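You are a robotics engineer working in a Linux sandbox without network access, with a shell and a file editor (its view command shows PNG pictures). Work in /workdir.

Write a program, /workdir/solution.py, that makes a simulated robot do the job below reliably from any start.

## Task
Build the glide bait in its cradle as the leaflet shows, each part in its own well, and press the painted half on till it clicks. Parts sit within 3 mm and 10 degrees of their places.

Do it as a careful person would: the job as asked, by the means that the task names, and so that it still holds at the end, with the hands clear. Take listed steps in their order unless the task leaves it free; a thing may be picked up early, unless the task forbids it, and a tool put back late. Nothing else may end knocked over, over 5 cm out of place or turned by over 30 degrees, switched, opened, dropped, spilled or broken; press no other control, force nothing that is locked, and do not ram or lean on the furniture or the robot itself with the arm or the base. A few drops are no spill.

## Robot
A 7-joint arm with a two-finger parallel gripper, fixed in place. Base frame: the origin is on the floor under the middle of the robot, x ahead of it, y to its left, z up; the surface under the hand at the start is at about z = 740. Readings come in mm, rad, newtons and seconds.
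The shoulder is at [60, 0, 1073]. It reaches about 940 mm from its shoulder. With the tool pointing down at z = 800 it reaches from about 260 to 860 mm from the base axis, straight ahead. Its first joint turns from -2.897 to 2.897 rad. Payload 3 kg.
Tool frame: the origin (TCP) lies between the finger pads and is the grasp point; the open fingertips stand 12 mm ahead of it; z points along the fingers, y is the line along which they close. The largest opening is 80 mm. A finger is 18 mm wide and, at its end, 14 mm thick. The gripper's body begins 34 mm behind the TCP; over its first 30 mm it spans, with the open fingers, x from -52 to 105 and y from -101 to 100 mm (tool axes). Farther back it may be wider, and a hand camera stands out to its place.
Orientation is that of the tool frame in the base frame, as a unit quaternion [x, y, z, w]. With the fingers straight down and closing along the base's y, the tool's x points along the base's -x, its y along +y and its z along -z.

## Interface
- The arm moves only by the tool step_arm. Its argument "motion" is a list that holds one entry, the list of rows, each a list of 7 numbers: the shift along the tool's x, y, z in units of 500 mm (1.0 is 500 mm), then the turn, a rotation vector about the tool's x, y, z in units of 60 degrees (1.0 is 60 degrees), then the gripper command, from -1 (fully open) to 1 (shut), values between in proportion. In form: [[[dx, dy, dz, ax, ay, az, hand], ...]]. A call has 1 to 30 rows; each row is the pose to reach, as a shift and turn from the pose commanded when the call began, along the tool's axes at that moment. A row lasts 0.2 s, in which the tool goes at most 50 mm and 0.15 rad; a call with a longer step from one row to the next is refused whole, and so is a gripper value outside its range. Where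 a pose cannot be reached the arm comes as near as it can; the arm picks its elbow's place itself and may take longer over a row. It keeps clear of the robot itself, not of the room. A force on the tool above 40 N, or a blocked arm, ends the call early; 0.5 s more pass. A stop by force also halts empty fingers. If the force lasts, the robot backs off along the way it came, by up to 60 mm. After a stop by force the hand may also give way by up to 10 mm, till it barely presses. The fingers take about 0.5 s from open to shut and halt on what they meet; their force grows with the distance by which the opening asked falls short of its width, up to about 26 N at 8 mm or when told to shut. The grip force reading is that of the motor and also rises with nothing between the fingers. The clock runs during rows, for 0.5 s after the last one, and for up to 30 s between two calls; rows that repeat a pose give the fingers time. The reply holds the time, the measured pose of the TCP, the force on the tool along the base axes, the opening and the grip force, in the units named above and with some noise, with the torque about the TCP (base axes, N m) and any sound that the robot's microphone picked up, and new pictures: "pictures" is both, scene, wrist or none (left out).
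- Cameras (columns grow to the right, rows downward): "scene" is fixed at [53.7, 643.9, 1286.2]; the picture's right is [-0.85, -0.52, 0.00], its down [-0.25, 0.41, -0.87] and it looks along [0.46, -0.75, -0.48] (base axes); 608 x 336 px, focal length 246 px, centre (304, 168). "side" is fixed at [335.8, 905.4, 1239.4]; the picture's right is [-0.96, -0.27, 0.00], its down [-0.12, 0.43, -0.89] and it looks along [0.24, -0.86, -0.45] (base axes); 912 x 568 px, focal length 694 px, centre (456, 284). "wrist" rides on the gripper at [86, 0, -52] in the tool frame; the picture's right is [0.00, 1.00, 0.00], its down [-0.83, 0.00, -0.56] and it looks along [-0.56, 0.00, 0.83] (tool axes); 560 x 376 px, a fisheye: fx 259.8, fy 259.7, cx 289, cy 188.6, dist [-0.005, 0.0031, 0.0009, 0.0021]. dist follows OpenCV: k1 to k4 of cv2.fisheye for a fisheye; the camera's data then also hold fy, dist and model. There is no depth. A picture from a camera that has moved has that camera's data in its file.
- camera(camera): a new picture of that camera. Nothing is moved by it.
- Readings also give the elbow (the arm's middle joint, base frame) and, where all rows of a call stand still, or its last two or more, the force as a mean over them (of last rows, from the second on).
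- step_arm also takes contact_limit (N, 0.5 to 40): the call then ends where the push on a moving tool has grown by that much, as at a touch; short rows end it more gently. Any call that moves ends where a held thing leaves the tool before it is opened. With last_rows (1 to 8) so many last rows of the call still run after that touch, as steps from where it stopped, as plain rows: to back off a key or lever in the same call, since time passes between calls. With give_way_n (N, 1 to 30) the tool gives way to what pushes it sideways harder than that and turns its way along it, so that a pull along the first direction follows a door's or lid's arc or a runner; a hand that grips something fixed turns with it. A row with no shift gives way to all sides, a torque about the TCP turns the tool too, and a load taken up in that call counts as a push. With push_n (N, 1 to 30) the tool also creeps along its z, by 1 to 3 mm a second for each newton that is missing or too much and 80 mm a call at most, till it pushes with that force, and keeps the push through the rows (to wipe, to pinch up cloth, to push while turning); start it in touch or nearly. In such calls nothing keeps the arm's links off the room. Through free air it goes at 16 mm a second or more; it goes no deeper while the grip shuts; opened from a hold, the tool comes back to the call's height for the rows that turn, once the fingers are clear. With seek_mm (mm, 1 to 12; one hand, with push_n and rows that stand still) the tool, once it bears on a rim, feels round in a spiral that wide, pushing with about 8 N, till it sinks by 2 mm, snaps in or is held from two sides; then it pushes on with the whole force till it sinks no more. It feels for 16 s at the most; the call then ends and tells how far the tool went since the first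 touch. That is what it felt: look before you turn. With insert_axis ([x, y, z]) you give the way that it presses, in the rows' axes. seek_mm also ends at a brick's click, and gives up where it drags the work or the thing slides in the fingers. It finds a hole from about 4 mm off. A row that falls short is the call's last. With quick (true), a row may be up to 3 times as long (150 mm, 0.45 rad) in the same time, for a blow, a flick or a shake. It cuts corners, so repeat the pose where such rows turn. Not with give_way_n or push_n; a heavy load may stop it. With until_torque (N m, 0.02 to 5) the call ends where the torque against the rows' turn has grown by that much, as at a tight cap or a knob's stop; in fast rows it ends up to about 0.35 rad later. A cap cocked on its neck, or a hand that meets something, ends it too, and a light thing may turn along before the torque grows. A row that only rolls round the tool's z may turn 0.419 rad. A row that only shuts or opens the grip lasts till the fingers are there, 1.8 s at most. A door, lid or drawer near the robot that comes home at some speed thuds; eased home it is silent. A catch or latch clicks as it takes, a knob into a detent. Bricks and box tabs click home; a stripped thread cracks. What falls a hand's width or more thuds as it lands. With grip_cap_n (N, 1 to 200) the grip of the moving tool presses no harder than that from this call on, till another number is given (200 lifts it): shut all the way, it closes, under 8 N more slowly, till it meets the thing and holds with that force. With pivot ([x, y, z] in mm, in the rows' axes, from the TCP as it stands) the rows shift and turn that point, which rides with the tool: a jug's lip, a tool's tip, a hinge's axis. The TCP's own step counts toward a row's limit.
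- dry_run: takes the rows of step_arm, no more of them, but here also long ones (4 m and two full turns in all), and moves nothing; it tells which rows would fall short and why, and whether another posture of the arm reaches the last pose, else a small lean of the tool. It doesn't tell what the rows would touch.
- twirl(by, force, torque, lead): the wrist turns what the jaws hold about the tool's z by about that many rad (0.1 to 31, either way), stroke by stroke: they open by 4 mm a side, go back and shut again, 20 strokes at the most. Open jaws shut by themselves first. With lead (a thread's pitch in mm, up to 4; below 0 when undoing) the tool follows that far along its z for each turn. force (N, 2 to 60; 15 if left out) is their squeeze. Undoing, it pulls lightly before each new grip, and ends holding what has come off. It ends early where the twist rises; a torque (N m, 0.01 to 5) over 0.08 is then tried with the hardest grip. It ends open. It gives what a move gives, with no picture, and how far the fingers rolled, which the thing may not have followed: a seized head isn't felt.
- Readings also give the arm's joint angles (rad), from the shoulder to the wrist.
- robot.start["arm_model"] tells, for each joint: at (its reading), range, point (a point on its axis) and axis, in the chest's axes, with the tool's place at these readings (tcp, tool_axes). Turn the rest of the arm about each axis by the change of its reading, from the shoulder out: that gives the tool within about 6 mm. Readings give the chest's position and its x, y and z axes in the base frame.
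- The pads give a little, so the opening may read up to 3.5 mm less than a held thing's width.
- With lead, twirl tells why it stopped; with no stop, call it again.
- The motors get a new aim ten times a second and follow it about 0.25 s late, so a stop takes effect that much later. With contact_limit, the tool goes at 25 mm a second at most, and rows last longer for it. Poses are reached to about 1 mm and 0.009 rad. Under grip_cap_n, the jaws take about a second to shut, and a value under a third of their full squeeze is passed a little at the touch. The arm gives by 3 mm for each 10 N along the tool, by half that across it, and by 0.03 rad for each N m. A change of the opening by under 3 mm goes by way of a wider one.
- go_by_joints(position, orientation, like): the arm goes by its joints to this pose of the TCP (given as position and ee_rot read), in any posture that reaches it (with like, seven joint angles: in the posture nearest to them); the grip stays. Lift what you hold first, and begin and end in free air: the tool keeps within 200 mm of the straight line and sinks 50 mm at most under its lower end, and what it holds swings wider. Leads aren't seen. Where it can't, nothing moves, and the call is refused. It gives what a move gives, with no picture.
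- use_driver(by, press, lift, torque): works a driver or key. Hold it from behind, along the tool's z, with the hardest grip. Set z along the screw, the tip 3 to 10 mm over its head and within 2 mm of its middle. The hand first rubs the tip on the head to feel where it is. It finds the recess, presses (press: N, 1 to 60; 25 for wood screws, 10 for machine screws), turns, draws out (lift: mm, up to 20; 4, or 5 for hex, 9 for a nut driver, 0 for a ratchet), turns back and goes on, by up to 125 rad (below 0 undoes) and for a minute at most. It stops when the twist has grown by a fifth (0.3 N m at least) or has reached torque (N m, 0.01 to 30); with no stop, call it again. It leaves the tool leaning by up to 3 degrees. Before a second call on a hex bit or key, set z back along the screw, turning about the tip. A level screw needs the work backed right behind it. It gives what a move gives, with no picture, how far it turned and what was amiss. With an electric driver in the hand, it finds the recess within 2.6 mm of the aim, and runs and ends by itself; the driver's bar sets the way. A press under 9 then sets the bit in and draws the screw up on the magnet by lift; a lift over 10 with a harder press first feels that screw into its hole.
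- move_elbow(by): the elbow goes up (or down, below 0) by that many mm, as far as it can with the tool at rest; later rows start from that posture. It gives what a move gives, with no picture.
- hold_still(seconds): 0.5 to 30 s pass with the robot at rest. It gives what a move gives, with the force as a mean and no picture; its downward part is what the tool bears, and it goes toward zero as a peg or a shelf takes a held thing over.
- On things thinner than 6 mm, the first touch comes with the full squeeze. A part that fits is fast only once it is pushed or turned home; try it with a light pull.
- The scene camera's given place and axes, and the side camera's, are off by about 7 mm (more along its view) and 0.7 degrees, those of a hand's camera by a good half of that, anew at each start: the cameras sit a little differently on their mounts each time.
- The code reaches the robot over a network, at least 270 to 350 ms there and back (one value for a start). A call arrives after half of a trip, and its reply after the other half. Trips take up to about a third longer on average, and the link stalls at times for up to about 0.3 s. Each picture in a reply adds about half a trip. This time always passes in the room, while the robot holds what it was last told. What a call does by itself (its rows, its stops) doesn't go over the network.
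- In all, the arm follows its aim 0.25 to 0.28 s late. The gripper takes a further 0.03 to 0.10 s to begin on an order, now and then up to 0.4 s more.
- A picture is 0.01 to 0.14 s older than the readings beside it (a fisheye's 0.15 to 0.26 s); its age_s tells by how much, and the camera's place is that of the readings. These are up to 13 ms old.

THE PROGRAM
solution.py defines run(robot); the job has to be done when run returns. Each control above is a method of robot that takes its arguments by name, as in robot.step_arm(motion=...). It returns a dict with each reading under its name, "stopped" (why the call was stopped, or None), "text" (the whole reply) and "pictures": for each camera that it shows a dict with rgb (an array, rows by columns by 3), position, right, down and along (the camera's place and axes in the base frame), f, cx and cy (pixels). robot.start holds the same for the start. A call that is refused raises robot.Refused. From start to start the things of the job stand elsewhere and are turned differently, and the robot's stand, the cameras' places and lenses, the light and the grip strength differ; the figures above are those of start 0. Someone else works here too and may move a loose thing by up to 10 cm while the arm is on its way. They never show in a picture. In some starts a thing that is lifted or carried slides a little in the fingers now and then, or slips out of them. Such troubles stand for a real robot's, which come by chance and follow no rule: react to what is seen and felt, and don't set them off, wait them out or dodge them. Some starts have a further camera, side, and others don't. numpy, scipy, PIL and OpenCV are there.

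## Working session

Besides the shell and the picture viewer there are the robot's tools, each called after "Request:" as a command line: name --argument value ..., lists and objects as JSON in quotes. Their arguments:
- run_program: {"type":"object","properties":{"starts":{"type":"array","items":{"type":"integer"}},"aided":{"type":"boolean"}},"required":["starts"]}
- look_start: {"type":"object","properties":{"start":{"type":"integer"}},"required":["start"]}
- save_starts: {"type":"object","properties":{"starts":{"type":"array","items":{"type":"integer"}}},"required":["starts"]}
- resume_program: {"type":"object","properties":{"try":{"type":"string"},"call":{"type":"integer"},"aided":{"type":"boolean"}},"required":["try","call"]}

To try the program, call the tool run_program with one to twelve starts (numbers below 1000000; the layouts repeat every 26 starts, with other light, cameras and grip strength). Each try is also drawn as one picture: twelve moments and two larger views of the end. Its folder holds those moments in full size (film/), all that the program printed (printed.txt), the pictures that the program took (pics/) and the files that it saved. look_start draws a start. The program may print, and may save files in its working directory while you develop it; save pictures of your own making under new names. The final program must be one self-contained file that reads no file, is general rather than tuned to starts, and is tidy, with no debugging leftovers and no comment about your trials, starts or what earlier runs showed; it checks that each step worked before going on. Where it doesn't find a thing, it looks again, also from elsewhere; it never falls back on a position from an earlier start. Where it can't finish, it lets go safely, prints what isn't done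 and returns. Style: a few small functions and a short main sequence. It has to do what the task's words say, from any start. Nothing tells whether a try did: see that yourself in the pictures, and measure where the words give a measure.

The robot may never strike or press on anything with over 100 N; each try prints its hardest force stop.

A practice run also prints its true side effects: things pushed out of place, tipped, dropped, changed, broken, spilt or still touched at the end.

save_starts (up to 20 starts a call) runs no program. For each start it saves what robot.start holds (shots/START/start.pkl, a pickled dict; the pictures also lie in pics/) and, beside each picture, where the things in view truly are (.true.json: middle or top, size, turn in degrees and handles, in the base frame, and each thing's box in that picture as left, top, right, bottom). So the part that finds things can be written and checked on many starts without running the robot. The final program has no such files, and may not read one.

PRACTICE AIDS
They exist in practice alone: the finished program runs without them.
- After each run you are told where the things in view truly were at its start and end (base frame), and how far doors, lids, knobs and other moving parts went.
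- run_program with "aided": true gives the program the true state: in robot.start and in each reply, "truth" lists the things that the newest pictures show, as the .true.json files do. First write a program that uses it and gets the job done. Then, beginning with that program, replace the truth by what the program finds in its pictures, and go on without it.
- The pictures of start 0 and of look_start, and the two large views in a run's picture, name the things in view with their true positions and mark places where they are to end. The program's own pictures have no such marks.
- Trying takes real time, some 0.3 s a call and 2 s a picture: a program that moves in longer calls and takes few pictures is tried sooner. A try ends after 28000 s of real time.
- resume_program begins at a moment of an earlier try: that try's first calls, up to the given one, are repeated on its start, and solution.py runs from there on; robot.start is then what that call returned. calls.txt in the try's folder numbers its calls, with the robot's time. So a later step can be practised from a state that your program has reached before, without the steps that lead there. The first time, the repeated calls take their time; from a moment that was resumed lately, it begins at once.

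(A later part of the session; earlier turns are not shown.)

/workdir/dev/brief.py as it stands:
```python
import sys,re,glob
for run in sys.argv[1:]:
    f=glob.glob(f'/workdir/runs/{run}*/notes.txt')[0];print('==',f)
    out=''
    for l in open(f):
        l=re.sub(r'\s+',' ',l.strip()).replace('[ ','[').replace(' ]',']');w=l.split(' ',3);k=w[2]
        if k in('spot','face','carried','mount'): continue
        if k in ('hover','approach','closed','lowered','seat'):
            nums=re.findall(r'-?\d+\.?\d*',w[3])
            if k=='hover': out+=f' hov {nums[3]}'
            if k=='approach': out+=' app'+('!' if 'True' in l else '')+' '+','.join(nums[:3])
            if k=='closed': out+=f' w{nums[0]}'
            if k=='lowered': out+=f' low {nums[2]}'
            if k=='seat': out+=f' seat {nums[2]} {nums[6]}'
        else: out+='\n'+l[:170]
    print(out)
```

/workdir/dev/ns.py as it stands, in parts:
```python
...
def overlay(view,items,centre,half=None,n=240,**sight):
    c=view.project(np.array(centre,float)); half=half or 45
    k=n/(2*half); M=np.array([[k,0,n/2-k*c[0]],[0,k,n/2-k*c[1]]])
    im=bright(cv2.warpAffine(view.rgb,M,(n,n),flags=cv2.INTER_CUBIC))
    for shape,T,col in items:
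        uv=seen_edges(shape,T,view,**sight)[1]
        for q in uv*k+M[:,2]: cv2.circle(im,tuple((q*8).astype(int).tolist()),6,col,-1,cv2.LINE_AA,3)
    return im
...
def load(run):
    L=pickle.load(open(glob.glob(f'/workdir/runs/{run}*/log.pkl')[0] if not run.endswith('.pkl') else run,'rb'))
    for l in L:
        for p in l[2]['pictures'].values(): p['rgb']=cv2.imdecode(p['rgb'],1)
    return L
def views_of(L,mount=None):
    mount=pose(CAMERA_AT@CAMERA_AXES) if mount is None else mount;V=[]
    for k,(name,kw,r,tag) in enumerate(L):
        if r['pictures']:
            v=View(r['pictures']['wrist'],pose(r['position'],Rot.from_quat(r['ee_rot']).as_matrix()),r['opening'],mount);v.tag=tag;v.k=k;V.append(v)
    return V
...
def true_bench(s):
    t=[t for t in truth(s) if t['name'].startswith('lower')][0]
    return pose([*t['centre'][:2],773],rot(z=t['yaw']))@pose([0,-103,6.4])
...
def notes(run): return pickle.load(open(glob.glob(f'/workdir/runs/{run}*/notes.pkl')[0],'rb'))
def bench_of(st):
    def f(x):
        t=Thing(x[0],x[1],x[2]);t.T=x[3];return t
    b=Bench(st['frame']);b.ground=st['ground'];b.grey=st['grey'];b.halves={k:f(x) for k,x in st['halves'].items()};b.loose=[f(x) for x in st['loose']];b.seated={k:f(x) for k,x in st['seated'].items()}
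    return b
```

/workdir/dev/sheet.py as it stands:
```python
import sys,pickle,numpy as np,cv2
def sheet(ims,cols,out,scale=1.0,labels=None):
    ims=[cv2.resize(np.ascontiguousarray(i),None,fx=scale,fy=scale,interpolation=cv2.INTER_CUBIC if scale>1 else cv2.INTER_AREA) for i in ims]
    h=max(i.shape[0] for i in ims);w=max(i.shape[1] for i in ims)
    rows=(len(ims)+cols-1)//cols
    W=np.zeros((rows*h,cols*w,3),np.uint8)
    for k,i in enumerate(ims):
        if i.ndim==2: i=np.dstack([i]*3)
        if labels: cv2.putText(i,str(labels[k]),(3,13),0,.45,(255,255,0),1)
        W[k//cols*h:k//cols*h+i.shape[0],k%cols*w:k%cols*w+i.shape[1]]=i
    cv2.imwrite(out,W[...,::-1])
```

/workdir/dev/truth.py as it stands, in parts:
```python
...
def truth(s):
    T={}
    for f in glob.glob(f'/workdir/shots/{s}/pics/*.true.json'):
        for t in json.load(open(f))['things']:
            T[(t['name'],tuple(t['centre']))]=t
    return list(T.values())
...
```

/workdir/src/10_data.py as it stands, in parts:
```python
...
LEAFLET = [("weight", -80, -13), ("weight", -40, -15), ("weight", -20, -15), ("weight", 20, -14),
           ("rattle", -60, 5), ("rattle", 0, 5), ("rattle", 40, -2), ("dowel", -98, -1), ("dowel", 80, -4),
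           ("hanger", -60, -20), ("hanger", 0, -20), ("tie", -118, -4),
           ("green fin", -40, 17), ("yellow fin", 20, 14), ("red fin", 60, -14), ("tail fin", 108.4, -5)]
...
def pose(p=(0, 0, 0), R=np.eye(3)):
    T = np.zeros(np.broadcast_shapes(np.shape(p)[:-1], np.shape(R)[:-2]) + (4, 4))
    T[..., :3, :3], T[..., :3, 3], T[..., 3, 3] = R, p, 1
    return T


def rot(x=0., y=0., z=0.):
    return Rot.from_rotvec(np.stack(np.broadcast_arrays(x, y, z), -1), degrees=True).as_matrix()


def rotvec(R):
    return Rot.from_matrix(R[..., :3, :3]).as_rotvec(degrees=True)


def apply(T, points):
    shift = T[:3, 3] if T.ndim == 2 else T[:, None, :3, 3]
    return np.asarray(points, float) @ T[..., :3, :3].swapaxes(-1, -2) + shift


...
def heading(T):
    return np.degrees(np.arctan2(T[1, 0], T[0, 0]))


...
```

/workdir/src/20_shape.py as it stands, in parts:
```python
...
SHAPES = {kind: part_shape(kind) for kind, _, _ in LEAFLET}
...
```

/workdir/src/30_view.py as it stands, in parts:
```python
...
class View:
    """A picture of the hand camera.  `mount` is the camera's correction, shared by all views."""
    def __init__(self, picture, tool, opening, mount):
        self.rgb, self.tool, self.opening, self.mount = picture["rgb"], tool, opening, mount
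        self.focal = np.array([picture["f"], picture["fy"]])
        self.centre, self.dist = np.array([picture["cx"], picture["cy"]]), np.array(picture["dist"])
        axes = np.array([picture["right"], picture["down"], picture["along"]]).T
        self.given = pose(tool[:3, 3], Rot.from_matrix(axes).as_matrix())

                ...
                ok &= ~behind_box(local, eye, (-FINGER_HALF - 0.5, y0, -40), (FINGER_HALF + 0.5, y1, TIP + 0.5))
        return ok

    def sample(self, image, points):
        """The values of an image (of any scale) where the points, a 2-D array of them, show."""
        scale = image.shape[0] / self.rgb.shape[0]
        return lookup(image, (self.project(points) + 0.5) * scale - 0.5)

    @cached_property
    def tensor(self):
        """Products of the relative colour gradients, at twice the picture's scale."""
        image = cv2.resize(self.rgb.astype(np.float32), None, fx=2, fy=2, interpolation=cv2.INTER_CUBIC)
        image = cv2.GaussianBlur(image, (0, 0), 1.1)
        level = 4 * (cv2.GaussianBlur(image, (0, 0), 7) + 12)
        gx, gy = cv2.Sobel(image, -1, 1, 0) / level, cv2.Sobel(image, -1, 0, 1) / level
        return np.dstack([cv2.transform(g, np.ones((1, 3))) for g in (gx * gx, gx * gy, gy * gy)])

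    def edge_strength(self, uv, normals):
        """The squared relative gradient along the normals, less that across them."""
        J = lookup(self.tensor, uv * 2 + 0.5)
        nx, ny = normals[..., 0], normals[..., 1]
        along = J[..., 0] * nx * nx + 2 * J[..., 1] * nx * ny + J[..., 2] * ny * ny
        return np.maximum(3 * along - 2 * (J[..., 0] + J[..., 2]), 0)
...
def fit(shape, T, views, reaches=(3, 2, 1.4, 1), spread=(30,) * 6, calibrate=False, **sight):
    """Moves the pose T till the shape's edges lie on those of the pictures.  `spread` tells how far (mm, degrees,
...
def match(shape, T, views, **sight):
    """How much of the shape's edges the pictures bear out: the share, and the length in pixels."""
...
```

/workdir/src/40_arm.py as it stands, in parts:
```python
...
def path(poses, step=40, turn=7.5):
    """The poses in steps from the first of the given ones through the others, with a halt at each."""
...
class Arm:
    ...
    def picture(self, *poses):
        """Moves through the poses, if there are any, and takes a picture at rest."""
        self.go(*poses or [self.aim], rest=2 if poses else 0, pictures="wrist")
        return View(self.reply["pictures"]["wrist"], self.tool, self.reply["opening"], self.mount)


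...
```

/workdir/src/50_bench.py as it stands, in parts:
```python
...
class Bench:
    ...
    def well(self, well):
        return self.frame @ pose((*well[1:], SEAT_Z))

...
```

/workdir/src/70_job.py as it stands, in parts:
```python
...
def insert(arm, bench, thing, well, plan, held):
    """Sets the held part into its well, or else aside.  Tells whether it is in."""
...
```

View /workdir/runs/013_start9/film.png

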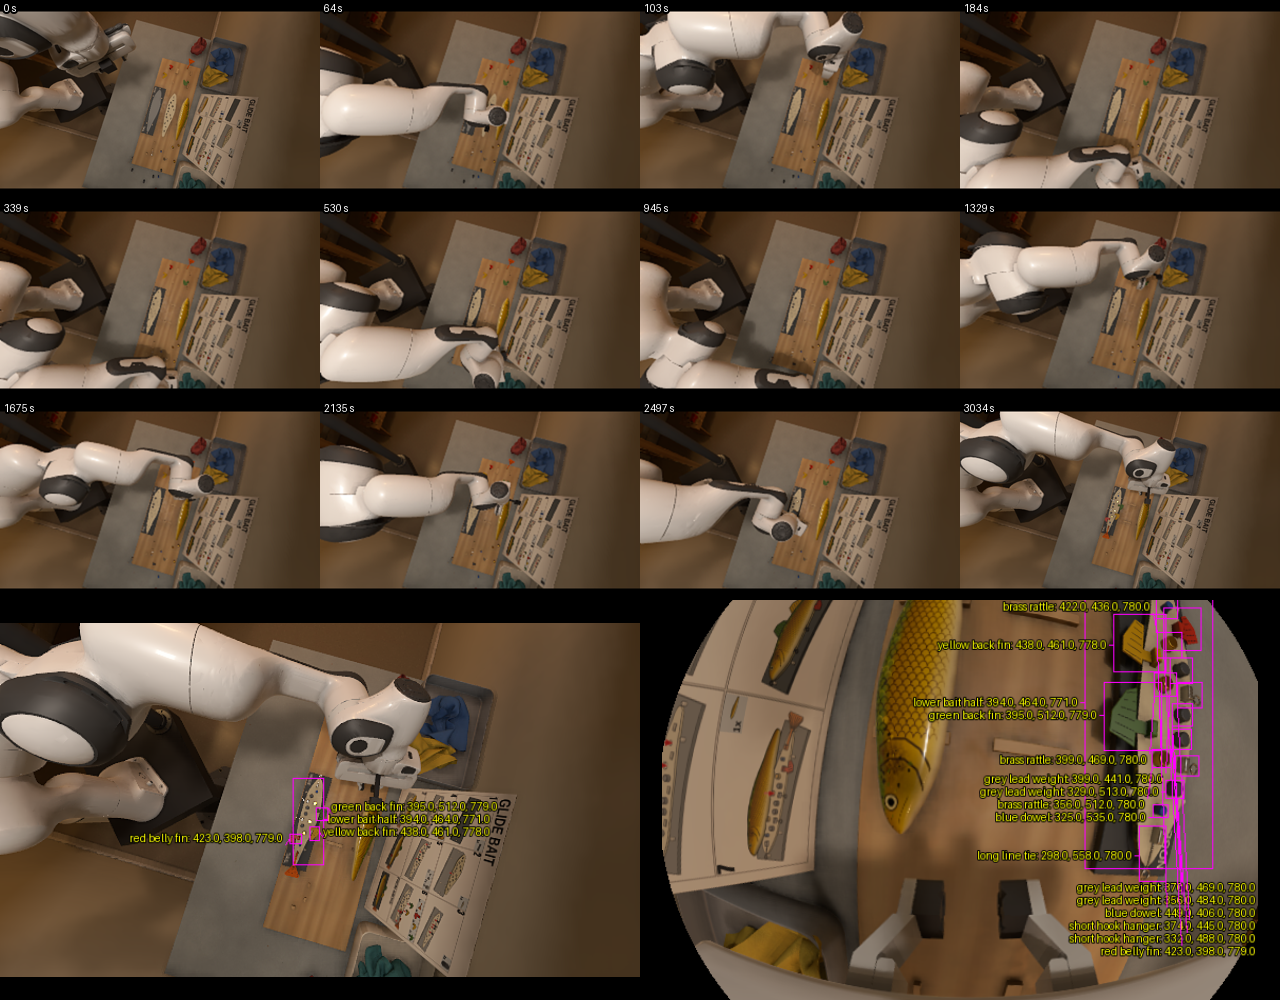

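```bash
cd /workdir && python3 dev/brief.py 013_start9 | cut -c1-230; tail -5 runs/013_start9/calls.txt; cat dev/truth.py
```

```text
== /workdir/runs/013_start9/notes.txt

11 t41 located lower half [468.3 538.3 772.9] [0.2 -0.1 -45.1] (0.97 0.25)
15 t57 located cradle [395.7 465.6 777.7] [-1.5 0.4 -44.9] (0.96 0.51)
17 t62 half hover (0.93 1195.61) app -0.34,-0.18,-0.21 w56.40
26 t75 in hand [-0.14 0.01 0.2] [-0.61 -0.18 0.2] (0.95 1711.06) 56.40 low 1.2
37 t96 located lower half [395.9 465.2 778.9] [0. 0.2 -45.] (0.98 0.28)
37 t96 lower half off [0.4 -0.1 1.2] [-0.04 0.18 -0.07]
57 t145 stock ((red -321 27 1.00) (tai -381 144 1.00) (yel -250 -3 1.00) (gre -245 157 1.00) (wei 351 -54 0.39) (wei 407 -33 0.49) (wei 452 62 0.44) (wei 281 65 0.42) (we
59 t160 see (weight hanger tie) weight [352. 148.2 -20.7] up [-0.01 -0. 1.] 0.79 551.05 [0.1 -0.1]
59 t160 plan (weight -80 -13) insert 0.44 12 20.00 lean 0.00 0.00 grip [0. 0. 14.4] hov 0.02
65 t183 see (weight) weight [359.3 139.8 -26.] up [0.97 -0.01 0.25] 0.22 395.40 [0.2 -0.4]
66 t188 see (weight) weight [360.9 143.3 -33.8] up [-0.99 -0.08 -0.12] 0.25 652.87 [0.2 -0.4]
67 t207 see (weight) weight [361. 143.2 -34.8] up [0.53 0.82 -0.23] 0.23 863.83 [0.2 -0.3]
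69 t236 see (weight dowel) dowel [239.8 115. -20.5] up [-0. 0.01 1.] 0.84 382.32 [-0.2 0.4]
71 t243 see (weight hanger tie dowel) weight [405.7 -32.3 -30.] up [0.01 -0.02 1.] 0.67 557.26 [0.1 -0.1]
71 t243 plan (weight -80 -13) insert 0.44 12 20.00 lean 0.00 0.00 grip [0. 0. 14.4] hov 0.81 app 0.5,1.,-1.5 w10.80 low 0.45 seat 0.36 0.61
89 t286 see (weight hanger tie dowel) weight [451.5 61.2 -29.5] up [0. -0. 1.] 0.76 549.02 [0.1 -0.1]
89 t286 plan (weight -40 -15) insert 0.44 12 20.00 lean 0.00 0.00 grip [0. 0. 14.4] hov 0.80 app -0.6,-1.2,-0.2 w10.40 low 1.3 seat 0.1 0.68
110 t331 see (weight hanger tie dowel) weight [407.5 110.6 -29.6] up [0. -0. 1.] 0.65 547.29 [0.1 -0.1]
110 t331 plan (weight -20 -15) insert 0.45 12 20.00 lean 0.00 0.00 grip [0. 0. 14.4] hov 0.86 app -0.44,0.91,-0.1 w10.30 low 8.7
124 t366 felt [-0.1 -1.6 1.] stopped in row 3: it sank and bears again, or is held from two sides; the commanded pose is now the measured one seat -0.23 0.58
128 t374 see (weight hanger tie) hanger [277.9 63.3 -20.9] up [-0.01 0.38 0.92] 0.71 798.45 [0.2 -0.2]
130 t384 see (weight hanger tie) tie [336.9 -55.8 -30.4] up [-0.01 0.01 1.] 0.75 1049.22 [0.1 -0.2]
132 t402 see (weight hanger tie) tie [-229.2 274. -25.7] up [0.02 0.04 1.] 0.42 736.66 [0.1 -0.9]
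133 t410 see (weight hanger tie) tie [-245.4 295.8 -37.2] up [0.19 0.98 -0.08] 0.38 1042.41 [0. -0.1]
134 t442 see (weight hanger tie) tie [-247.4 267.9 -36.8] up [0.21 0.9 0.38] 0.36 1399.47 [0.1 -0.]
136 t478 see (weight hanger tie) hanger [280.7 147.8 -20.6] up [0. 0.39 0.92] 0.68 874.00 [0.1 -0.3]
138 t488 see (weight hanger tie) tie [227.4 306. -31.3] up [0.24 0.34 0.91] 0.38 703.77 [0.1 -0.]
139 t494 see (weight hanger tie) tie [266.2 315.5 -22.9] up [0.45 0.88 -0.13] 0.37 991.99 [0.1 -0.1]
141 t532 see (weight hanger tie) tie [261.9 262.2 -36.6] up [0.02 0.97 0.25] 0.33 1205.78 [0. -0.1]
144 t571 see (weight hanger tie dowel) tie [276.7 233.2 -36.8] up [-0.26 -0.03 0.96] 0.48 747.98 [-0. -0.]
145 t579 see (weight hanger tie dowel) tie [240.9 232.5 -38.3] up [-0.09 0.11 0.99] 0.39 1118.34 [0. -0.1]
147 t616 see (weight hanger tie dowel) tie [242.6 233.8 -33.9] up [-0.1 0.16 0.98] 0.32 1594.61 [0. -0.]
149 t652 see (weight hanger tie) hanger [587.5 243.6 -41.2] up [-0.46 -0.88 -0.06] 0.57 285.22 [0.7 -0.1]
152 t669 see (weight hanger tie) tie [-598. 45.5 -31.9] up [0.32 -0.39 0.87] 0.26 414.86 [0.1 -0.3]
153 t678 see (weight hanger tie) tie [-595.6 85.8 -38.5] up [0.11 0.42 0.9] 0.33 642.02 [0.1 -0.1]
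154 t710 see (weight hanger tie) tie [-595.9 84.9 -39.] up [0.05 0.42 0.9] 0.35 855.40 [0. -0.1]
156 t745 see (weight hanger tie) weight [-452.5 144.5 -30.8] up [0.07 -0.15 0.99] 0.32 418.49 [0.4 -0.]
157 t752 see (weight hanger tie) weight [-452.7 147. -33.9] up [0.33 0.94 0.05] 0.25 510.35 [0.4 0.]
158 t784 see (weight hanger tie) tie [-457.4 148.1 -27.4] up [-0.02 -0.46 0.89] 0.33 1594.34 [0.6 -0.]
161 t826 see (weight hanger tie) tie [582.2 245.3 -30.9] up [0.13 0.16 0.98] 0.41 423.58 [-0. 0.]
162 t835 see (weight hanger tie) tie [543.3 249.9 -36.8] up [-0.06 -0.58 0.81] 0.41 651.95 [0.2 -0.1]
163 t866 see (weight hanger tie) tie [548.7 251.3 -40.3] up [-0.23 -0.56 0.8] 0.42 872.34 [0.1 -0.1]
165 t902 see (weight hanger tie dowel) tie [476.2 244.8 -35.] up [0.13 -0.05 0.99] 0.35 736.94 [-0. 0.]
166 t910 see (weight hanger tie dowel) dowel [494.2 218.8 -34.6] up [-0.39 -0.91 -0.15] 0.31 416.36 [0.2 -0.]
167 t945 see (weight hanger tie dowel) dowel [490.9 216.4 -33.9] up [-0.59 -0.81 -0.02] 0.30 510.56 [0.5 -0.1]
169 t982 see (weight hanger tie dowel) dowel [487.6 133.6 -34.9] up [1. -0. 0.01] 0.29 312.34 [0.6 -0.2]
170 t990 see (weight hanger tie dowel) dowel [478.1 134.1 -31.5] up [0.98 0.08 0.16] 0.25 502.52 [0.8 -0.2]
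171 t1022 see (weight hanger tie dowel) dowel [490.5 133.4 -34.3] up [0.54 0.84 0.07] 0.25 660.33 [0.9 -0.2]
174 t1061 see (weight hanger tie rattle) tie [-228.1 149.7 -28.5] up [-0.37 0.93 -0.04] 0.46 787.21 [-0.2 -0.7]
175 t1070 see (weight hanger tie rattle) weight [-227.6 157.5 -23.5] up [0.22 -0.93 -0.31] 0.46 607.90 [-0.3 -0.7]
176 t1103 see (weight hanger tie rattle) hanger [-223.8 170.5 -27.] up [0.99 -0.1 -0.11] 0.46 1357.50 [0.2 -0.3]
178 t1141 see (weight hanger tie) tie [-462.3 191.7 -30.2] up [-0.33 -0.26 0.91] 0.51 414.25 [0.3 -0.]
179 t1149 see (weight hanger tie) tie [-465.6 193.1 -30.6] up [-0.72 -0.25 0.65] 0.51 695.55 [0.4 -0.1]
180 t1180 see (weight hanger tie) tie [-464.8 192.7 -30.2] up [-0.65 -0.26 0.72] 0.54 912.93 [0.3 -0.1]
182 t1215 see (weight hanger tie) tie [-315.5 81.2 -29.8] up [-0.06 0.03 1.] 0.44 893.07 [0.2 -0.3]
183 t1223 see (weight hanger tie) weight [-292.5 76.2 -23.2] up [1. -0. 0.07] 0.40 706.85 [0.2 -0.3]
184 t1255 see (weight hanger tie) weight [-292.5 76.3 -23.3] up [1. -0.03 -0.09] 0.38 929.12 [0.2 -0.3]
186 t1291 see (weight hanger tie rattle) hanger [-323. 175.4 -27.9] up [0.98 -0.2 -0.06] 0.42 646.22 [0.2 -0.3]
187 t1297 see (weight hanger tie rattle) hanger [-323.1 175.3 -26.9] up [0.98 -0.22 -0.03] 0.38 957.39 [0.2 -0.3]
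188 t1329 see (weight hanger tie rattle) hanger [-308.5 169.8 -28.1] up [1. -0.08 0.04] 0.40 1335.17 [0.2 -0.3]
190 t1364 see (weight hanger tie) tie [72.4 189.4 -18.6] up [0.28 -0.01 0.96] 0.49 963.54 [0.3 -2.]
191 t1371 see (weight hanger tie) rattle [59.6 180.9 -22.4] up [-0.61 0.75 0.25] 0.48 695.76 [0.2 -1.3]
192 t1403 see (weight hanger tie) rattle [59.4 181. -22.5] up [0.49 0.83 0.26] 0.43 916.45 [0.2 -0.9]
194 t1438 see (weight hanger tie) weight [281. 27. -24.3] up [0.98 0.01 0.21] 0.38 471.16 [0.3 -0.5]
195 t1447 see (weight hanger tie) weight [282.2 27.8 -21.9] up [-0.42 0.9 0.06] 0.35 697.86 [0.3 -0.4]
196 t1479 see (weight hanger tie) weight [277.1 29.1 -26.5] up [0.67 -0.71 -0.2] 0.37 907.24 [0.3 -0.4]
198 t1513 see (weight hanger tie) weight [199.9 64. -23.4] up [1. -0.02 0.09] 0.31 427.44 [0.2 -0.4]
199 t1523 see (weight hanger tie) weight [200.4 59.8 -20.] up [-0.1 -0.61 0.79] 0.30 757.56 [0.2 -0.4]
200 t1556 see (weight hanger tie) weight [204.2 59.3 -22.4] up [0.5 -0.68 0.53] 0.27 907.83 [0.2 -0.4]
202 t1594 see (weight hanger tie) tie [495.7 247. -31.3] up [0.29 -0.03 0.96] 0.43 674.15 [0.1 -0.1]
203 t1603 see (weight hanger tie) tie [497.6 246.9 -32.6] up [0.06 0. 1.] 0.42 914.81 [0.1 -0.1]
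205 t1639 see (weight hanger tie) tie [497.3 247. -32.4] up [0.08 -0.01 1.] 0.39 1112.95 [0.1 -0.]
208 t1684 see (weight hanger tie rattle) tie [-227.2 150.8 -30.3] up [0.04 0.99 -0.14] 0.48 820.66 [-0.3 -0.9]
209 t1694 see (weight hanger tie rattle) hanger [-250.5 167.3 -19.5] up [0.18 0.4 0.9] 0.51 1134.42 [-0.2 -1.]
210 t1726 see (weight hanger tie rattle) tie [-249.8 166.3 -19.6] up [-0.14 -0.25 0.96] 0.42 2027.88 [-0.2 -1.]
212 t1761 see (weight hanger tie rattle) tie [50.2 223.2 -25.2] up [0.06 0.98 0.19] 0.54 833.62 [0.2 -0.4]
213 t1777 see (weight hanger tie rattle) tie [49.5 223. -27.1] up [0.22 0.97 0.11] 0.46 1178.17 [0.2 -0.3]
214 t1810 see (weight hanger tie rattle) tie [49.4 214.3 -24.3] up [0.33 0.91 -0.25] 0.44 1553.80 [0. -0.7]
216 t1845 see (weight hanger tie) hanger [-218.2 68.6 -27.8] up [1. 0. 0.07] 0.40 695.95 [0.2 -0.3]
217 t1856 see (weight hanger tie) hanger [-218.3 68.9 -28.3] up [1. -0.08 -0.04] 0.40 1057.90 [0.2 -0.3]
218 t1888 see (weight hanger tie) hanger [-218.4 68.7 -28.1] up [1. -0.04 -0.04] 0.41 1440.70 [0.2 -0.3]
221 t1931 see (weight hanger tie rattle) weight [-67.8 177.7 -24.9] up [0.98 0.01 0.21] 0.39 452.89 [0.1 -0.4]
222 t1941 see (weight hanger tie rattle) rattle [-73.7 172.3 -19.9] up [-0.75 -0.03 0.66] 0.39 755.87 [0.1 -0.9]
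223 t1973 see (weight hanger tie rattle) hanger [-73.7 182.4 -9.3] up [-0.15 0.99 0.03] 0.39 1427.10 [0.2 -2.2]
225 t2009 see (weight hanger tie) tie [46. 75.3 -28.6] up [-0.08 1. -0.06] 0.45 838.53 [0.2 -0.3]
226 t2016 see (weight hanger tie) tie [53.5 76.6 -25.9] up [-0. 1. 0.] 0.41 1317.48 [0.2 -0.3]
227 t2049 see (weight hanger tie) weight [50.1 80.2 -26.5] up [0.99 0.08 0.08] 0.42 880.93 [0.2 -0.3]
230 t2090 see (weight hanger tie rattle) tie [-82.2 218.7 -29.7] up [0. -0.06 1.] 0.52 871.59 [0.1 -0.4]
231 t2103 see (weight hanger tie rattle) tie [-83.4 222.5 -29.5] up [0.01 0.94 0.35] 0.53 1335.75 [0.2 -0.4]
232 t2135 see (weight hanger tie rattle) tie [-82.8 222.4 -29.5] up [0.02 0.92 0.39] 0.52 1748.93 [0.2 -0.2]
234 t2171 see (weight hanger tie) tie [-390.5 143.3 -33.5] up [0.06 0.06 1.] 0.54 967.97 [0.7 -0.9]
235 t2180 see (weight hanger tie) tie [-390. 143.4 -30.9] up [0.14 0.06 0.99] 0.52 1361.07 [0.7 -1.]
236 t2212 see (weight hanger tie) tie [-388.8 143.8 -33.3] up [-0.04 0.08 1.] 0.52 1651.98 [0.7 -0.8]
257 t2293 stock ((red -321 27 1.00) (tai -379 145 1.00) (yel -250 -4 1.00) (gre -245 156 1.00) (wei 347 -54 0.36) (wei 282 65 0.38) (wei 330 94 0.70) (wei 241 117 0.49) (
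259 t2309 see (weight hanger tie) weight [329.5 93. -23.7] up [0.99 -0.06 0.12] 0.77 459.05 [0. 0.]
259 t2309 plan (weight 20 -14) park 8.19 12 20.00 lean 30.15 54.00 grip [10.6 0. 8.4] hov 0.91 app! -0.79,-0.03,0.38 w10.40 low 3.3
276 t2351 see (weight) weight [89.5 -160.1 -29.9] up [0. -0.02 1.] 0.86 553.80 [-0. 0.1]
276 t2351 plan (weight 20 -14) insert 0.44 12 20.00 lean 0.00 0.00 grip [0. 0. 14.4] hov 0.79 app 0.5,-0.3,1.4 w10.00 low 7.6
289 t2380 felt [-0.7 -2. -0.4] stopped in row 3: it sank and bears again, or is held from two sides; the commanded pose is now the measured one seat -0.3 0.73
293 t2390 see (rattle) rattle [275.7 214.2 -21.1] up [0.01 -0.01 1.] 0.79 555.44 [0.4 -1.4]
293 t2390 plan (rattle -60 5) insert 1.22 12 20.00 lean 10.00 10.00 grip [-0.5 0. 14.5] hov 0.70 app 0.,2.1,-0. w10.50 low 7.8
310 t2427 felt [-0.8 -1.2 0.] stopped in row 3: it sank and bears again, or is held from two sides; the commanded pose is now the measured one seat 0.26 0.73
314 t2436 see (rattle) rattle [193.8 181.2 -20.7] up [0.01 -0.01 1.] 0.75 548.63 [0.4 -1.3]
314 t2436 plan (rattle 0 5) insert 0.47 12 20.00 lean 0.00 0.00 grip [0. 0. 14.4] hov 0.76 app -0.9,1.1,0.9 w10.40 low 0.41 seat 0.29 0.71
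330 t2472 see (rattle) rattle [172.8 213.6 -21.7] up [0. 0.01 1.] 0.80 537.22 [0.4 -1.4]
330 t2472 plan (rattle 40 -2) insert 0.69 12 20.00 lean 5.00 5.00 grip [-1.3 0. 14.3] hov 0.80 app 0.38,-0.77,0.55 w10.50 low 0.13 seat 0.31 0.75
352 t2514 see (dowel) dowel [398. 143.8 -28.2] up [-0. -0.01 1.] 0.76 382.98 [-0.3 0.5]
352 t2514 plan (dowel -98 -1) insert 0.46 8 16.00 lean 0.00 0.00 grip [0. 0. 14.4] hov 0.42 app 0.76,0.46,0.51 w6.30 low 1.5 seat 0.67 0.64
373 t2556 see (weight dowel) dowel [239.6 115.1 -20.4] up [0.01 0. 1.] 0.89 379.48 [-0.2 0.5]
373 t2556 plan (dowel 80 -4) insert 0.44 8 16.00 lean 0.00 0.00 grip [0. 0. 14.4] hov 0.82 app 1.7,0.6,-1.3 w6.70 low 2.2 seat 0.28 0.70
394 t2591 see (weight hanger tie) hanger [280.5 147.8 -20.7] up [0.01 0.38 0.92] 0.69 785.63 [0.2 -0.4]
394 t2591 plan (hanger -60 -20) insert 6.29 6 24.00 lean 24.00 24.00 grip [2.6 -0. 15.7] hov 0.53 app -0.21,-0.1,-0.62 w4.80 low 9.
411 t2633 felt [0.42 -0.74 0.81] stopped in row 3: it sank and bears again, or is held from two sides; the commanded pose is now the measured one seat 0.68 0.46
415 t2643 see (weight hanger tie) hanger [278.1 63.1 -20.9] up [-0. 0.4 0.92] 0.66 753.69 [0.2 -0.4]
415 t2643 plan (hanger 0 -20) insert 1.35 6 14.00 lean 22.97 0.00 grip [-2. 0. 14.4] hov 0.72 app -0.11,-0.41,-0.97 w5.70 low 0.62 seat 0.86 0.66
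433 t2685 see (weight hanger tie) tie [-227.8 276.3 -27.9] up [-0.11 -0.2 0.97] 0.38 722.93 [0.1 -0.6]
434 t2694 see (weight hanger tie) tie [-247. 260.5 -37.4] up [0.06 1. -0.07] 0.37 1087.97 [0.1 -0.4]
435 t2726 see (weight hanger tie) tie [-245.7 295.8 -36.6] up [0.18 0.96 -0.21] 0.36 1401.61 [0. -0.1]
437 t2763 see (weight hanger tie) tie [336.9 -55.8 -30.2] up [-0. 0. 1.] 0.79 981.96 [0.1 -0.2]
437 t2763 plan (tie -118 -4) insert 1.21 6 14.00 lean 0.00 0.00 grip [0. 0. 14.4] hov 0.53 app -0.6,0.1,1.3 w5.00 low 0.45 seat 0.26 0.66
456 t2816 see (green fin) green fin [-249.6 165.9 -19.9] up [-0.16 -0.25 0.95] 0.78 1000.76 [-0.1 -0.9]
456 t2816 plan (green fin -40 17) insert 1.96 6 14.00 lean 17.42 0.00 grip [0. 0. 15.4] hov 0.78 app -0.03,0.93,-0.29 w4.60 low 1. seat 0.42 0.63
478 t2862 see (yellow fin) yellow fin [-263.1 -10. -20.8] up [-0.04 -0.34 0.94] 0.82 923.15 [0.3 -1.9]
478 t2862 plan (yellow fin 20 14) insert 1.80 6 14.00 lean 19.80 0.00 grip [0. 0. 15.4] hov 0.83 app -0.97,-0.65,0.79 w4.80 low -0.4 seat 0.31 0.79
495 t2899 see (red fin) red fin [-307.2 24. -21.] up [-0.02 0.33 0.94] 0.84 883.21 [1.2 -0.5]
495 t2899 plan (red fin 60 -14) insert 2.10 12 20.00 lean 13.22 6.00 grip [-0. -4.5 14.9] hov 0.85 app -0.8,0.,1. w10.80 low 1.1 seat 0.93 0.65
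513 t2937 see (tail fin) tail fin [-343. 137.9 -20.3] up [-0.24 -0.01 0.97] 0.84 1181.29 [0.9 -0.9]
513 t2937 plan (tail fin 108.40 -5) insert 6.10 12 26.00 lean 18.31 18.00 grip [0. 1.6 17.8] hov 0.90 app -0.13,0.62,0.08 w10.90 low 7.7
528 t2977 felt [-0.97 0.62 -0.25] stopped in row 3: it sank and bears again, or is held from two sides; the commanded pose is now the measured one seat 4.2 0.60
533 t2990 located painted half [541.2 616.2 733.8] [-1.5 3.1 -42.1] (0.54 0.45)
537 t3010 located painted half [541. 619.9 730.4] [-8.3 5. -41.7] (0.55 0.48)
541 t3030 located painted half [540.5 619.1 730.3] [-7.2 5.5 -41.4] (0.54 0.45)
539 3023.3 s step_arm
540 3026.7 s step_arm
541 3030.1 s step_arm
542 3032.4 s step_arm
543 3033.9 s step_arm
import json,glob
def truth(s):
    T={}
    for f in glob.glob(f'/workdir/shots/{s}/pics/*.true.json'):
        for t in json.load(open(f))['things']:
            T[(t['name'],tuple(t['centre']))]=t
    return list(T.values())
if __name__=='__main__':
    import sys
    for s in sys.argv[1:]:
        print(s,'; '.join(f"{t['name'][:9]} {[int(x) for x in t['centre']]} y{t['yaw']:.0f} t{t['tilt']}" for t in truth(s)))
```

```bash
cd /workdir && python3 dev/brief.py 013_start15 | cut -c1-200 | tail -32; python3 - <<'E'
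exec(open('/workdir/dev/ns.py').read())
for r in ('013_start9','013_start15'):
    N,S=notes(r); print(r,[s['call'] for s in S])
E
cat runs/013_start15/printed.txt | tail; tail -3 runs/013_start15/calls.txt; python3 -c "
import json;print(json.load(open('/workdir/shots/15/pics/000_scene.true.json'))['things'][:2])"
```

```text
205 t526 see (dowel) dowel [178.6 101.7 -20.5] up [-0. 0. 1.] 0.89 404.16 [-0.2 0.5]
205 t526 plan (dowel -98 -1) insert 0.41 8 16.00 lean 0.00 0.00 grip [0. 0. 14.4] hov 0.84 app -0.03,0.67,0.1 w6.30 low 8.7
217 t551 felt [-2.2 -1.4 0.5] stopped in row 3: it sank and bears again, or is held from two sides; the commanded pose is now the measured one seat -0.63 0.63
221 t560 see (dowel) dowel [210. 17.5 -20.5] up [-0.01 0. 1.] 0.89 407.57 [-0.2 0.5]
221 t560 plan (dowel 80 -4) insert 0.40 8 16.00 lean 0.00 0.00 grip [0. 0. 14.4] hov 0.84 app -0.7,-1.4,-0.3 w6.80 low 9.2
239 t591 felt [-1.8 -1.3 1.1] stopped in row 3: it sank and bears again, or is held from two sides; the commanded pose is now the measured one seat -0.85 0.27
243 t599 see (hanger) hanger [288.6 -43.2 -20.6] up [-0.01 0.4 0.91] 0.80 776.05 [0.1 -0.1]
243 t599 plan (hanger -60 -20) insert 2.88 6 14.00 lean 22.97 0.00 grip [0. 0. 14.4] hov 0.78 app -0.5,-0.55,-0.28 w4.80 low 8.5
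262 t642 felt [-1.9 -1.9 0.5] stopped in row 3: it sank and bears again, or is held from two sides; the commanded pose is now the measured one seat -0.31 0.67
266 t652 see (weight hanger tie) hanger [513. 64.9 -30.1] up [-0. -0. 1.] 0.66 842.72 [0.2 -0.1]
266 t652 plan (hanger 0 -20) park 0.86 12 20.00 lean 6.00 6.00 grip [-0. -1.4 13.3] hov 0.70 app -0.17,0.22,-0.39 w11.40 low 3.3
284 t693 see (hanger) hanger [184.6 -160.3 -30.1] up [-0. 0.39 0.92] 0.75 842.44 [0.1 -0.1]
284 t693 plan (hanger 0 -20) insert 1.83 6 14.00 lean 22.97 0.00 grip [0. 0. 14.4] hov 0.70 app 0.17,-0.38,-0.26 w5.30 low 7.7
299 t722 felt [-0.31 -0.51 0.11] stopped in row 3: it sank and bears again, or is held from two sides; the commanded pose is now the measured one seat 0.11 0.76
303 t732 see (weight hanger tie) tie [183.7 211.9 -20.4] up [0.01 -0.01 1.] 0.76 1016.68 [0.1 -0.2]
303 t732 plan (tie -118 -4) park 0.30 12 20.00 lean 0.00 0.00 grip [0. 0. 14.4] hov 0.66 app -0.52,-0.58,-0.74 w11.00 low 3.9
320 t770 see (tie) tie [90.3 -156.3 -29.] up [0.26 0. 0.96] 0.72 876.84 [0.1 -0.1]
320 t770 plan (tie -118 -4) insert 0.81 6 14.00 lean 15.00 0.00 grip [0. 0. 14.4] hov 0.69 app 0.44,-0.08,-0.61 w5.40 low 8.5
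337 t804 felt [-0.3 -1.5 0.5] stopped in row 3: it sank and bears again, or is held from two sides; the commanded pose is now the measured one seat -0.87 0.58
341 t812 see (green fin) green fin [-236.2 -26.9 -20.9] up [-0.03 -0.26 0.97] 0.87 989.92 [-0.2 -0.8]
341 t812 plan (green fin -40 17) insert 1.67 12 20.00 lean 10.40 6.00 grip [0. 4.5 14.9] hov 0.78 app 0.07,-0.07,0.72 w11.00 low 8.2
355 t843 felt [0.3 -1.9 0.3] stopped in row 3: it sank and bears again, or is held from two sides; the commanded pose is now the measured one seat 1.9 0.76
359 t851 see (yellow fin) yellow fin [-222.1 16. -20.3] up [-0.02 -0.31 0.95] 0.86 965.65 [0.3 -1.6]
359 t851 plan (yellow fin 20 14) insert 1.65 6 14.00 lean 17.82 0.00 grip [0. 0. 15.4] hov 0.83 app 0.94,0.36,-0.02 w5.20 low 8.6
371 t880 felt [-0.56 -0.76 0.57] stopped in row 3: it sank and bears again, or is held from two sides; the commanded pose is now the measured one seat 0.15 0.74
375 t890 see (red fin) red fin [-184.4 222.6 -21.1] up [-0.04 0.33 0.94] 0.81 879.61 [1.2 -0.4]
375 t890 plan (red fin 60 -14) insert 1.66 12 20.00 lean 13.22 6.00 grip [-0. -4.5 14.9] hov 0.90 app 1.6,0.6,0. w11.20 low 0.35 seat -0.25 0.86
397 t934 see (tail fin) tail fin [-343.6 0.2 -20.] up [-0.24 0.01 0.97] 0.91 1140.10 [0.9 -1.]
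397 t934 plan (tail fin 108.40 -5) insert 1.37 6 14.00 lean 8.07 6.00 grip [-1.5 0. 14.3] hov 0.94 app 0.67,0.09,-0.03 w5.30 low 0.93 seat 5.1 0.86
418 t988 located painted half [765.1 242.8 769.2] [-0.5 1.8 -94.2] (0.46 0.43)
422 t1005 located painted half [768.9 200.2 737.9] [-8.2 11.4 -89.5] (0.51 0.44)
426 t1021 located painted half [767.9 197.5 744.] [-8.9 11.4 -88.4] (0.46 0.45)
013_start9 [57, 87, 108, 126, 291, 312, 328, 350, 371, 392, 413, 431, 454, 476, 493, 511, 530]
013_start15 [57, 74, 92, 116, 143, 165, 184, 203, 219, 241, 264, 301, 339, 357, 373, 395, 415]
Not done: the painted half could not be located
calls 428 pictures 149 cpu 284 wall 1592 sim 1024.6
426 1020.8 s step_arm
427 1023.1 s step_arm
428 1024.6 s step_arm
[{'name': 'lower bait half', 'centre': [661.0, 199.0, 765.0], 'size': [290.0, 58.0, 16.0], 'yaw': -90.0, 'tilt': 0, 'foot_top_z': [757.0, 773.0], 'box': [360, 121, 438, 157]}, {'name': 'grey lead weight', 'centre': [623.0, -231.0, 749.0], 'size': [12.0, 12.0, 18.0], 'yaw': -154.0, 'tilt': 0, 'foot_top_z': [740.0, 758.0]}]
```

```bash
cd /workdir && grep -E "seat|lowered|face|felt" runs/013_start15/notes.txt | tail -5;  grep -E "seat|lowered|face|felt" runs/013_start9/notes.txt | tail -4; cat > /tmp/a.py <<'E'
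exec(open('/workdir/dev/ns.py').read())
ims=[]
for r in ('013_start9','013_start15'):
    N,S=notes(r);L=load(r);V=views_of(L,S[0]['mount']);b=bench_of(S[-1])
    w=LEAFLET[-1];k=[i for i,v in enumerate(V) if v.tag=='let go'][-1]
    for v in V[k-1],V[k],V[k+1]:
        ims.append(overlay(v,[(SHAPES[w[0]],b.well(w),(0,255,0))],apply(b.well(w),[25,0,0]),half=130,n=440,held=True))
cv2.imwrite('/tmp/a.png',np.vstack([np.hstack(ims[:3]),np.hstack(ims[3:])])[...,::-1])
E
python3 /tmp/a.py
```

```text
393 t924 lowered [0.35 0.05 0.35] (-1.70 -0.60 -0.30) True
395 t927 seat [ 0.11 -0.13 -0.25] [ 2.6 -0.6 -0.4] (0.86 337.30)
410 t970 face [ 0.57 -0.22  0.  ] -0.12 (0.61 274.60)
413 t975 lowered [0.22 0.36 0.93] (-0.70 -1.70 2.70) False
415 t978 seat [ 0.5 -0.2  5.1] [-0.1  7.7  0.1] (0.86 632.54)
525 t2969 face [-0.   -0.94 -0.  ] -0.07 (0.91 439.85)
527 t2972 lowered [0.7 1.2 7.7] (0.20 -0.70 0.90) True
528 t2977 felt [-0.97  0.62 -0.25] stopped in row 3: it sank and bears again, or is held from two sides; the commanded pose is now the measured one
530 t2980 seat [0.1 0.1 4.2] [-1.3  2.  -1.1] (0.60 533.96)<string>:8: RuntimeWarning: divide by zero encountered in scalar divide
<string>:8: RuntimeWarning: invalid value encountered in multiply
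<string>:8: RuntimeWarning: invalid value encountered in cast
```

View /tmp/a.png

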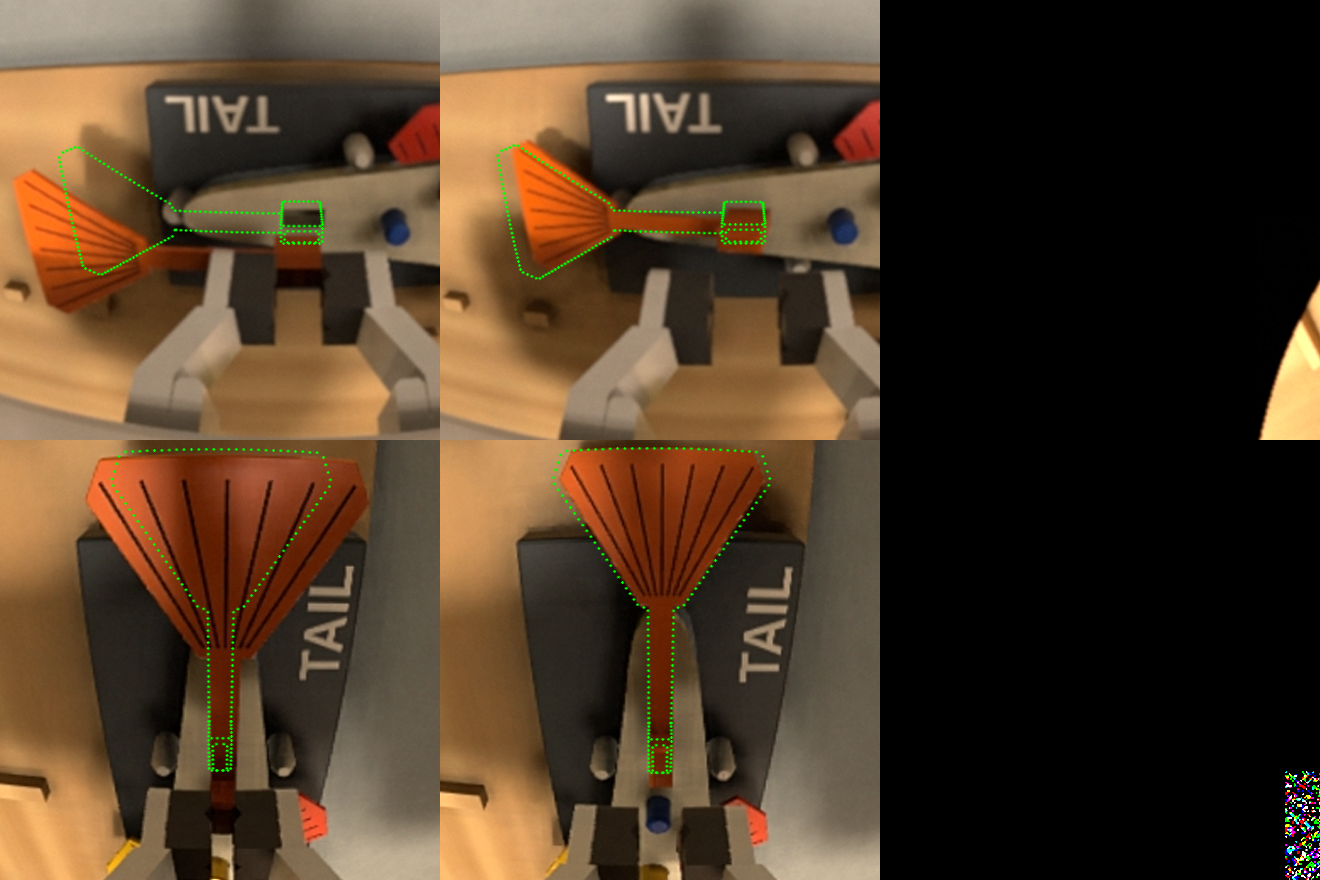

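```bash
cd /workdir && python3 - <<'E'
import sys;sys.path.insert(0,'dev')
from truth import truth
for s in range(26):
    for t in truth(s):
        if t['name'].startswith('orange'): print(s,t['centre'],t['size'],t['yaw'],t['tilt'],t.get('foot_top_z'))
E
ls runs/013_start15/film; cat > /tmp/a.py <<'E'
exec(open('/workdir/dev/ns.py').read())
ims=[]
for r in ('013_start9','013_start15'):
    N,S=notes(r);L=load(r);V=views_of(L,S[0]['mount']);b=bench_of(S[-1])
    n=[n for n in N if n[2]=='see' and n[3]['kind']=='tail fin'][-1];T=n[3]['T']
    for v in [v for v in V if v.k<=n[0]][-2:]+[v for v in V if v.k>n[0]][:1]:
        ims.append(overlay(v,[(SHAPES['tail fin'],T,(0,255,0))],apply(T,[30,0,0]),half=110,n=440,held=True))
cv2.imwrite('/tmp/a.png',np.vstack([np.hstack(ims[:3]),np.hstack(ims[3:])])[...,::-1])
E
python3 /tmp/a.py
```

```text
11 [211.0, 760.0, 748.0] [83.0, 48.0, 18.0] 38.0 14 [732.0, 764.0]
12 [339.0, 771.0, 758.0] [83.0, 48.0, 18.0] 89.0 10 [740.0, 775.0]
00_0s.png
01_48s.png
02_75s.png
03_116s.png
04_158s.png
05_226s.png
06_308s.png
07_442s.png
08_551s.png
09_761s.png
10_895s.png
11_1025s.png
```

View /tmp/a.png

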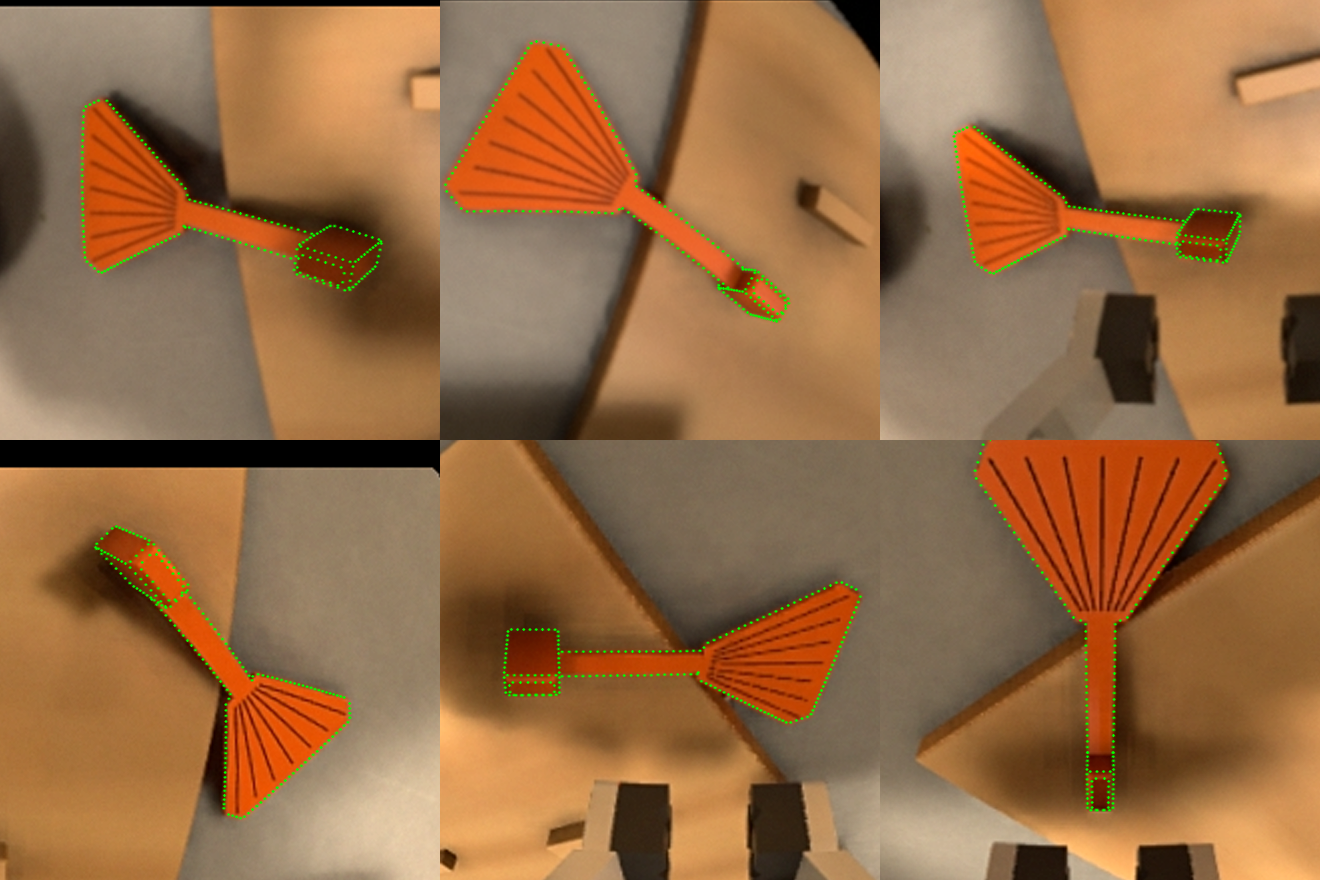

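```bash
cd /workdir && python3 - <<'E'
import re
p='src/30_view.py';s=open(p).read()
s=s.replace('''    @cached_property
    def tensor(self):''','''    @cached_property
    def plain(self):
        """The same view without fine patterns, such as painted scales."""
        return View({**self.picture, "rgb": cv2.medianBlur(self.rgb, 9)}, self.tool, self.opening, self.mount)

    @cached_property
    def tensor(self):''')
s=s.replace('''        self.rgb, self.tool, self.opening, self.mount = picture["rgb"], tool, opening, mount
''','''        self.picture, self.rgb, self.tool, self.opening, self.mount = picture, picture["rgb"], tool, opening, mount
''')
open(p,'w').write(s)
E
cat > /tmp/a.py <<'E'
exec(open('/workdir/dev/ns.py').read())
sh=SHAPES['painted half']
for r,s in (('013_start9',9),('013_start15',15)):
    N,S=notes(r);L=load(r);V=views_of(L,S[0]['mount']);b=bench_of(S[-1]);B=true_bench(s)
    t=[t for t in truth(s) if t['name'].startswith('painted')][0];print(t)
    Tt=pose([*t['centre'][:2],757],rot(z=t['yaw']))
    P=[v for v in V if v.tag=='painted half'];print(len(P))
    T0=b.halves['painted half'].T;print('first',(inv(Tt)@T0)[:3,3],heading(inv(Tt)@T0))
    for G in (P[:3],P[4:7],P[8:11]):
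        for sp in ((30,30,10,2,2,10),(30,30,.1,.02,.02,10)):
            T=fit(sh,pose([*T0[:2,3],757],T0[:3,:3]),[v.plain for v in G],(14,10,7,5,3,2,1.4,1),sp)
            T2=fit(sh,T,G,(1.4,1,1),(2,2,sp[2],sp[3],sp[4],1))
            print(*[f'{(inv(Tt)@X)[:3,3]} {rotvec(inv(Tt)@X)} {match(sh,X,G)[0]:.2f} {match(sh,X,[v.plain for v in G])[0]:.2f} |' for X in (T,T2)])
E
python3 /tmp/a.py
```

```text
Traceback (most recent call last):
  File "/tmp/a.py", line 5, in <module>
    t=[t for t in truth(s) if t['name'].startswith('painted')][0];print(t)
      ~~~~~~~~~~~~~~~~~~~~~~~~~~~~~~~~~~~~~~~~~~~~~~~~~~~~~~~~^^^
IndexError: list index out of range
```

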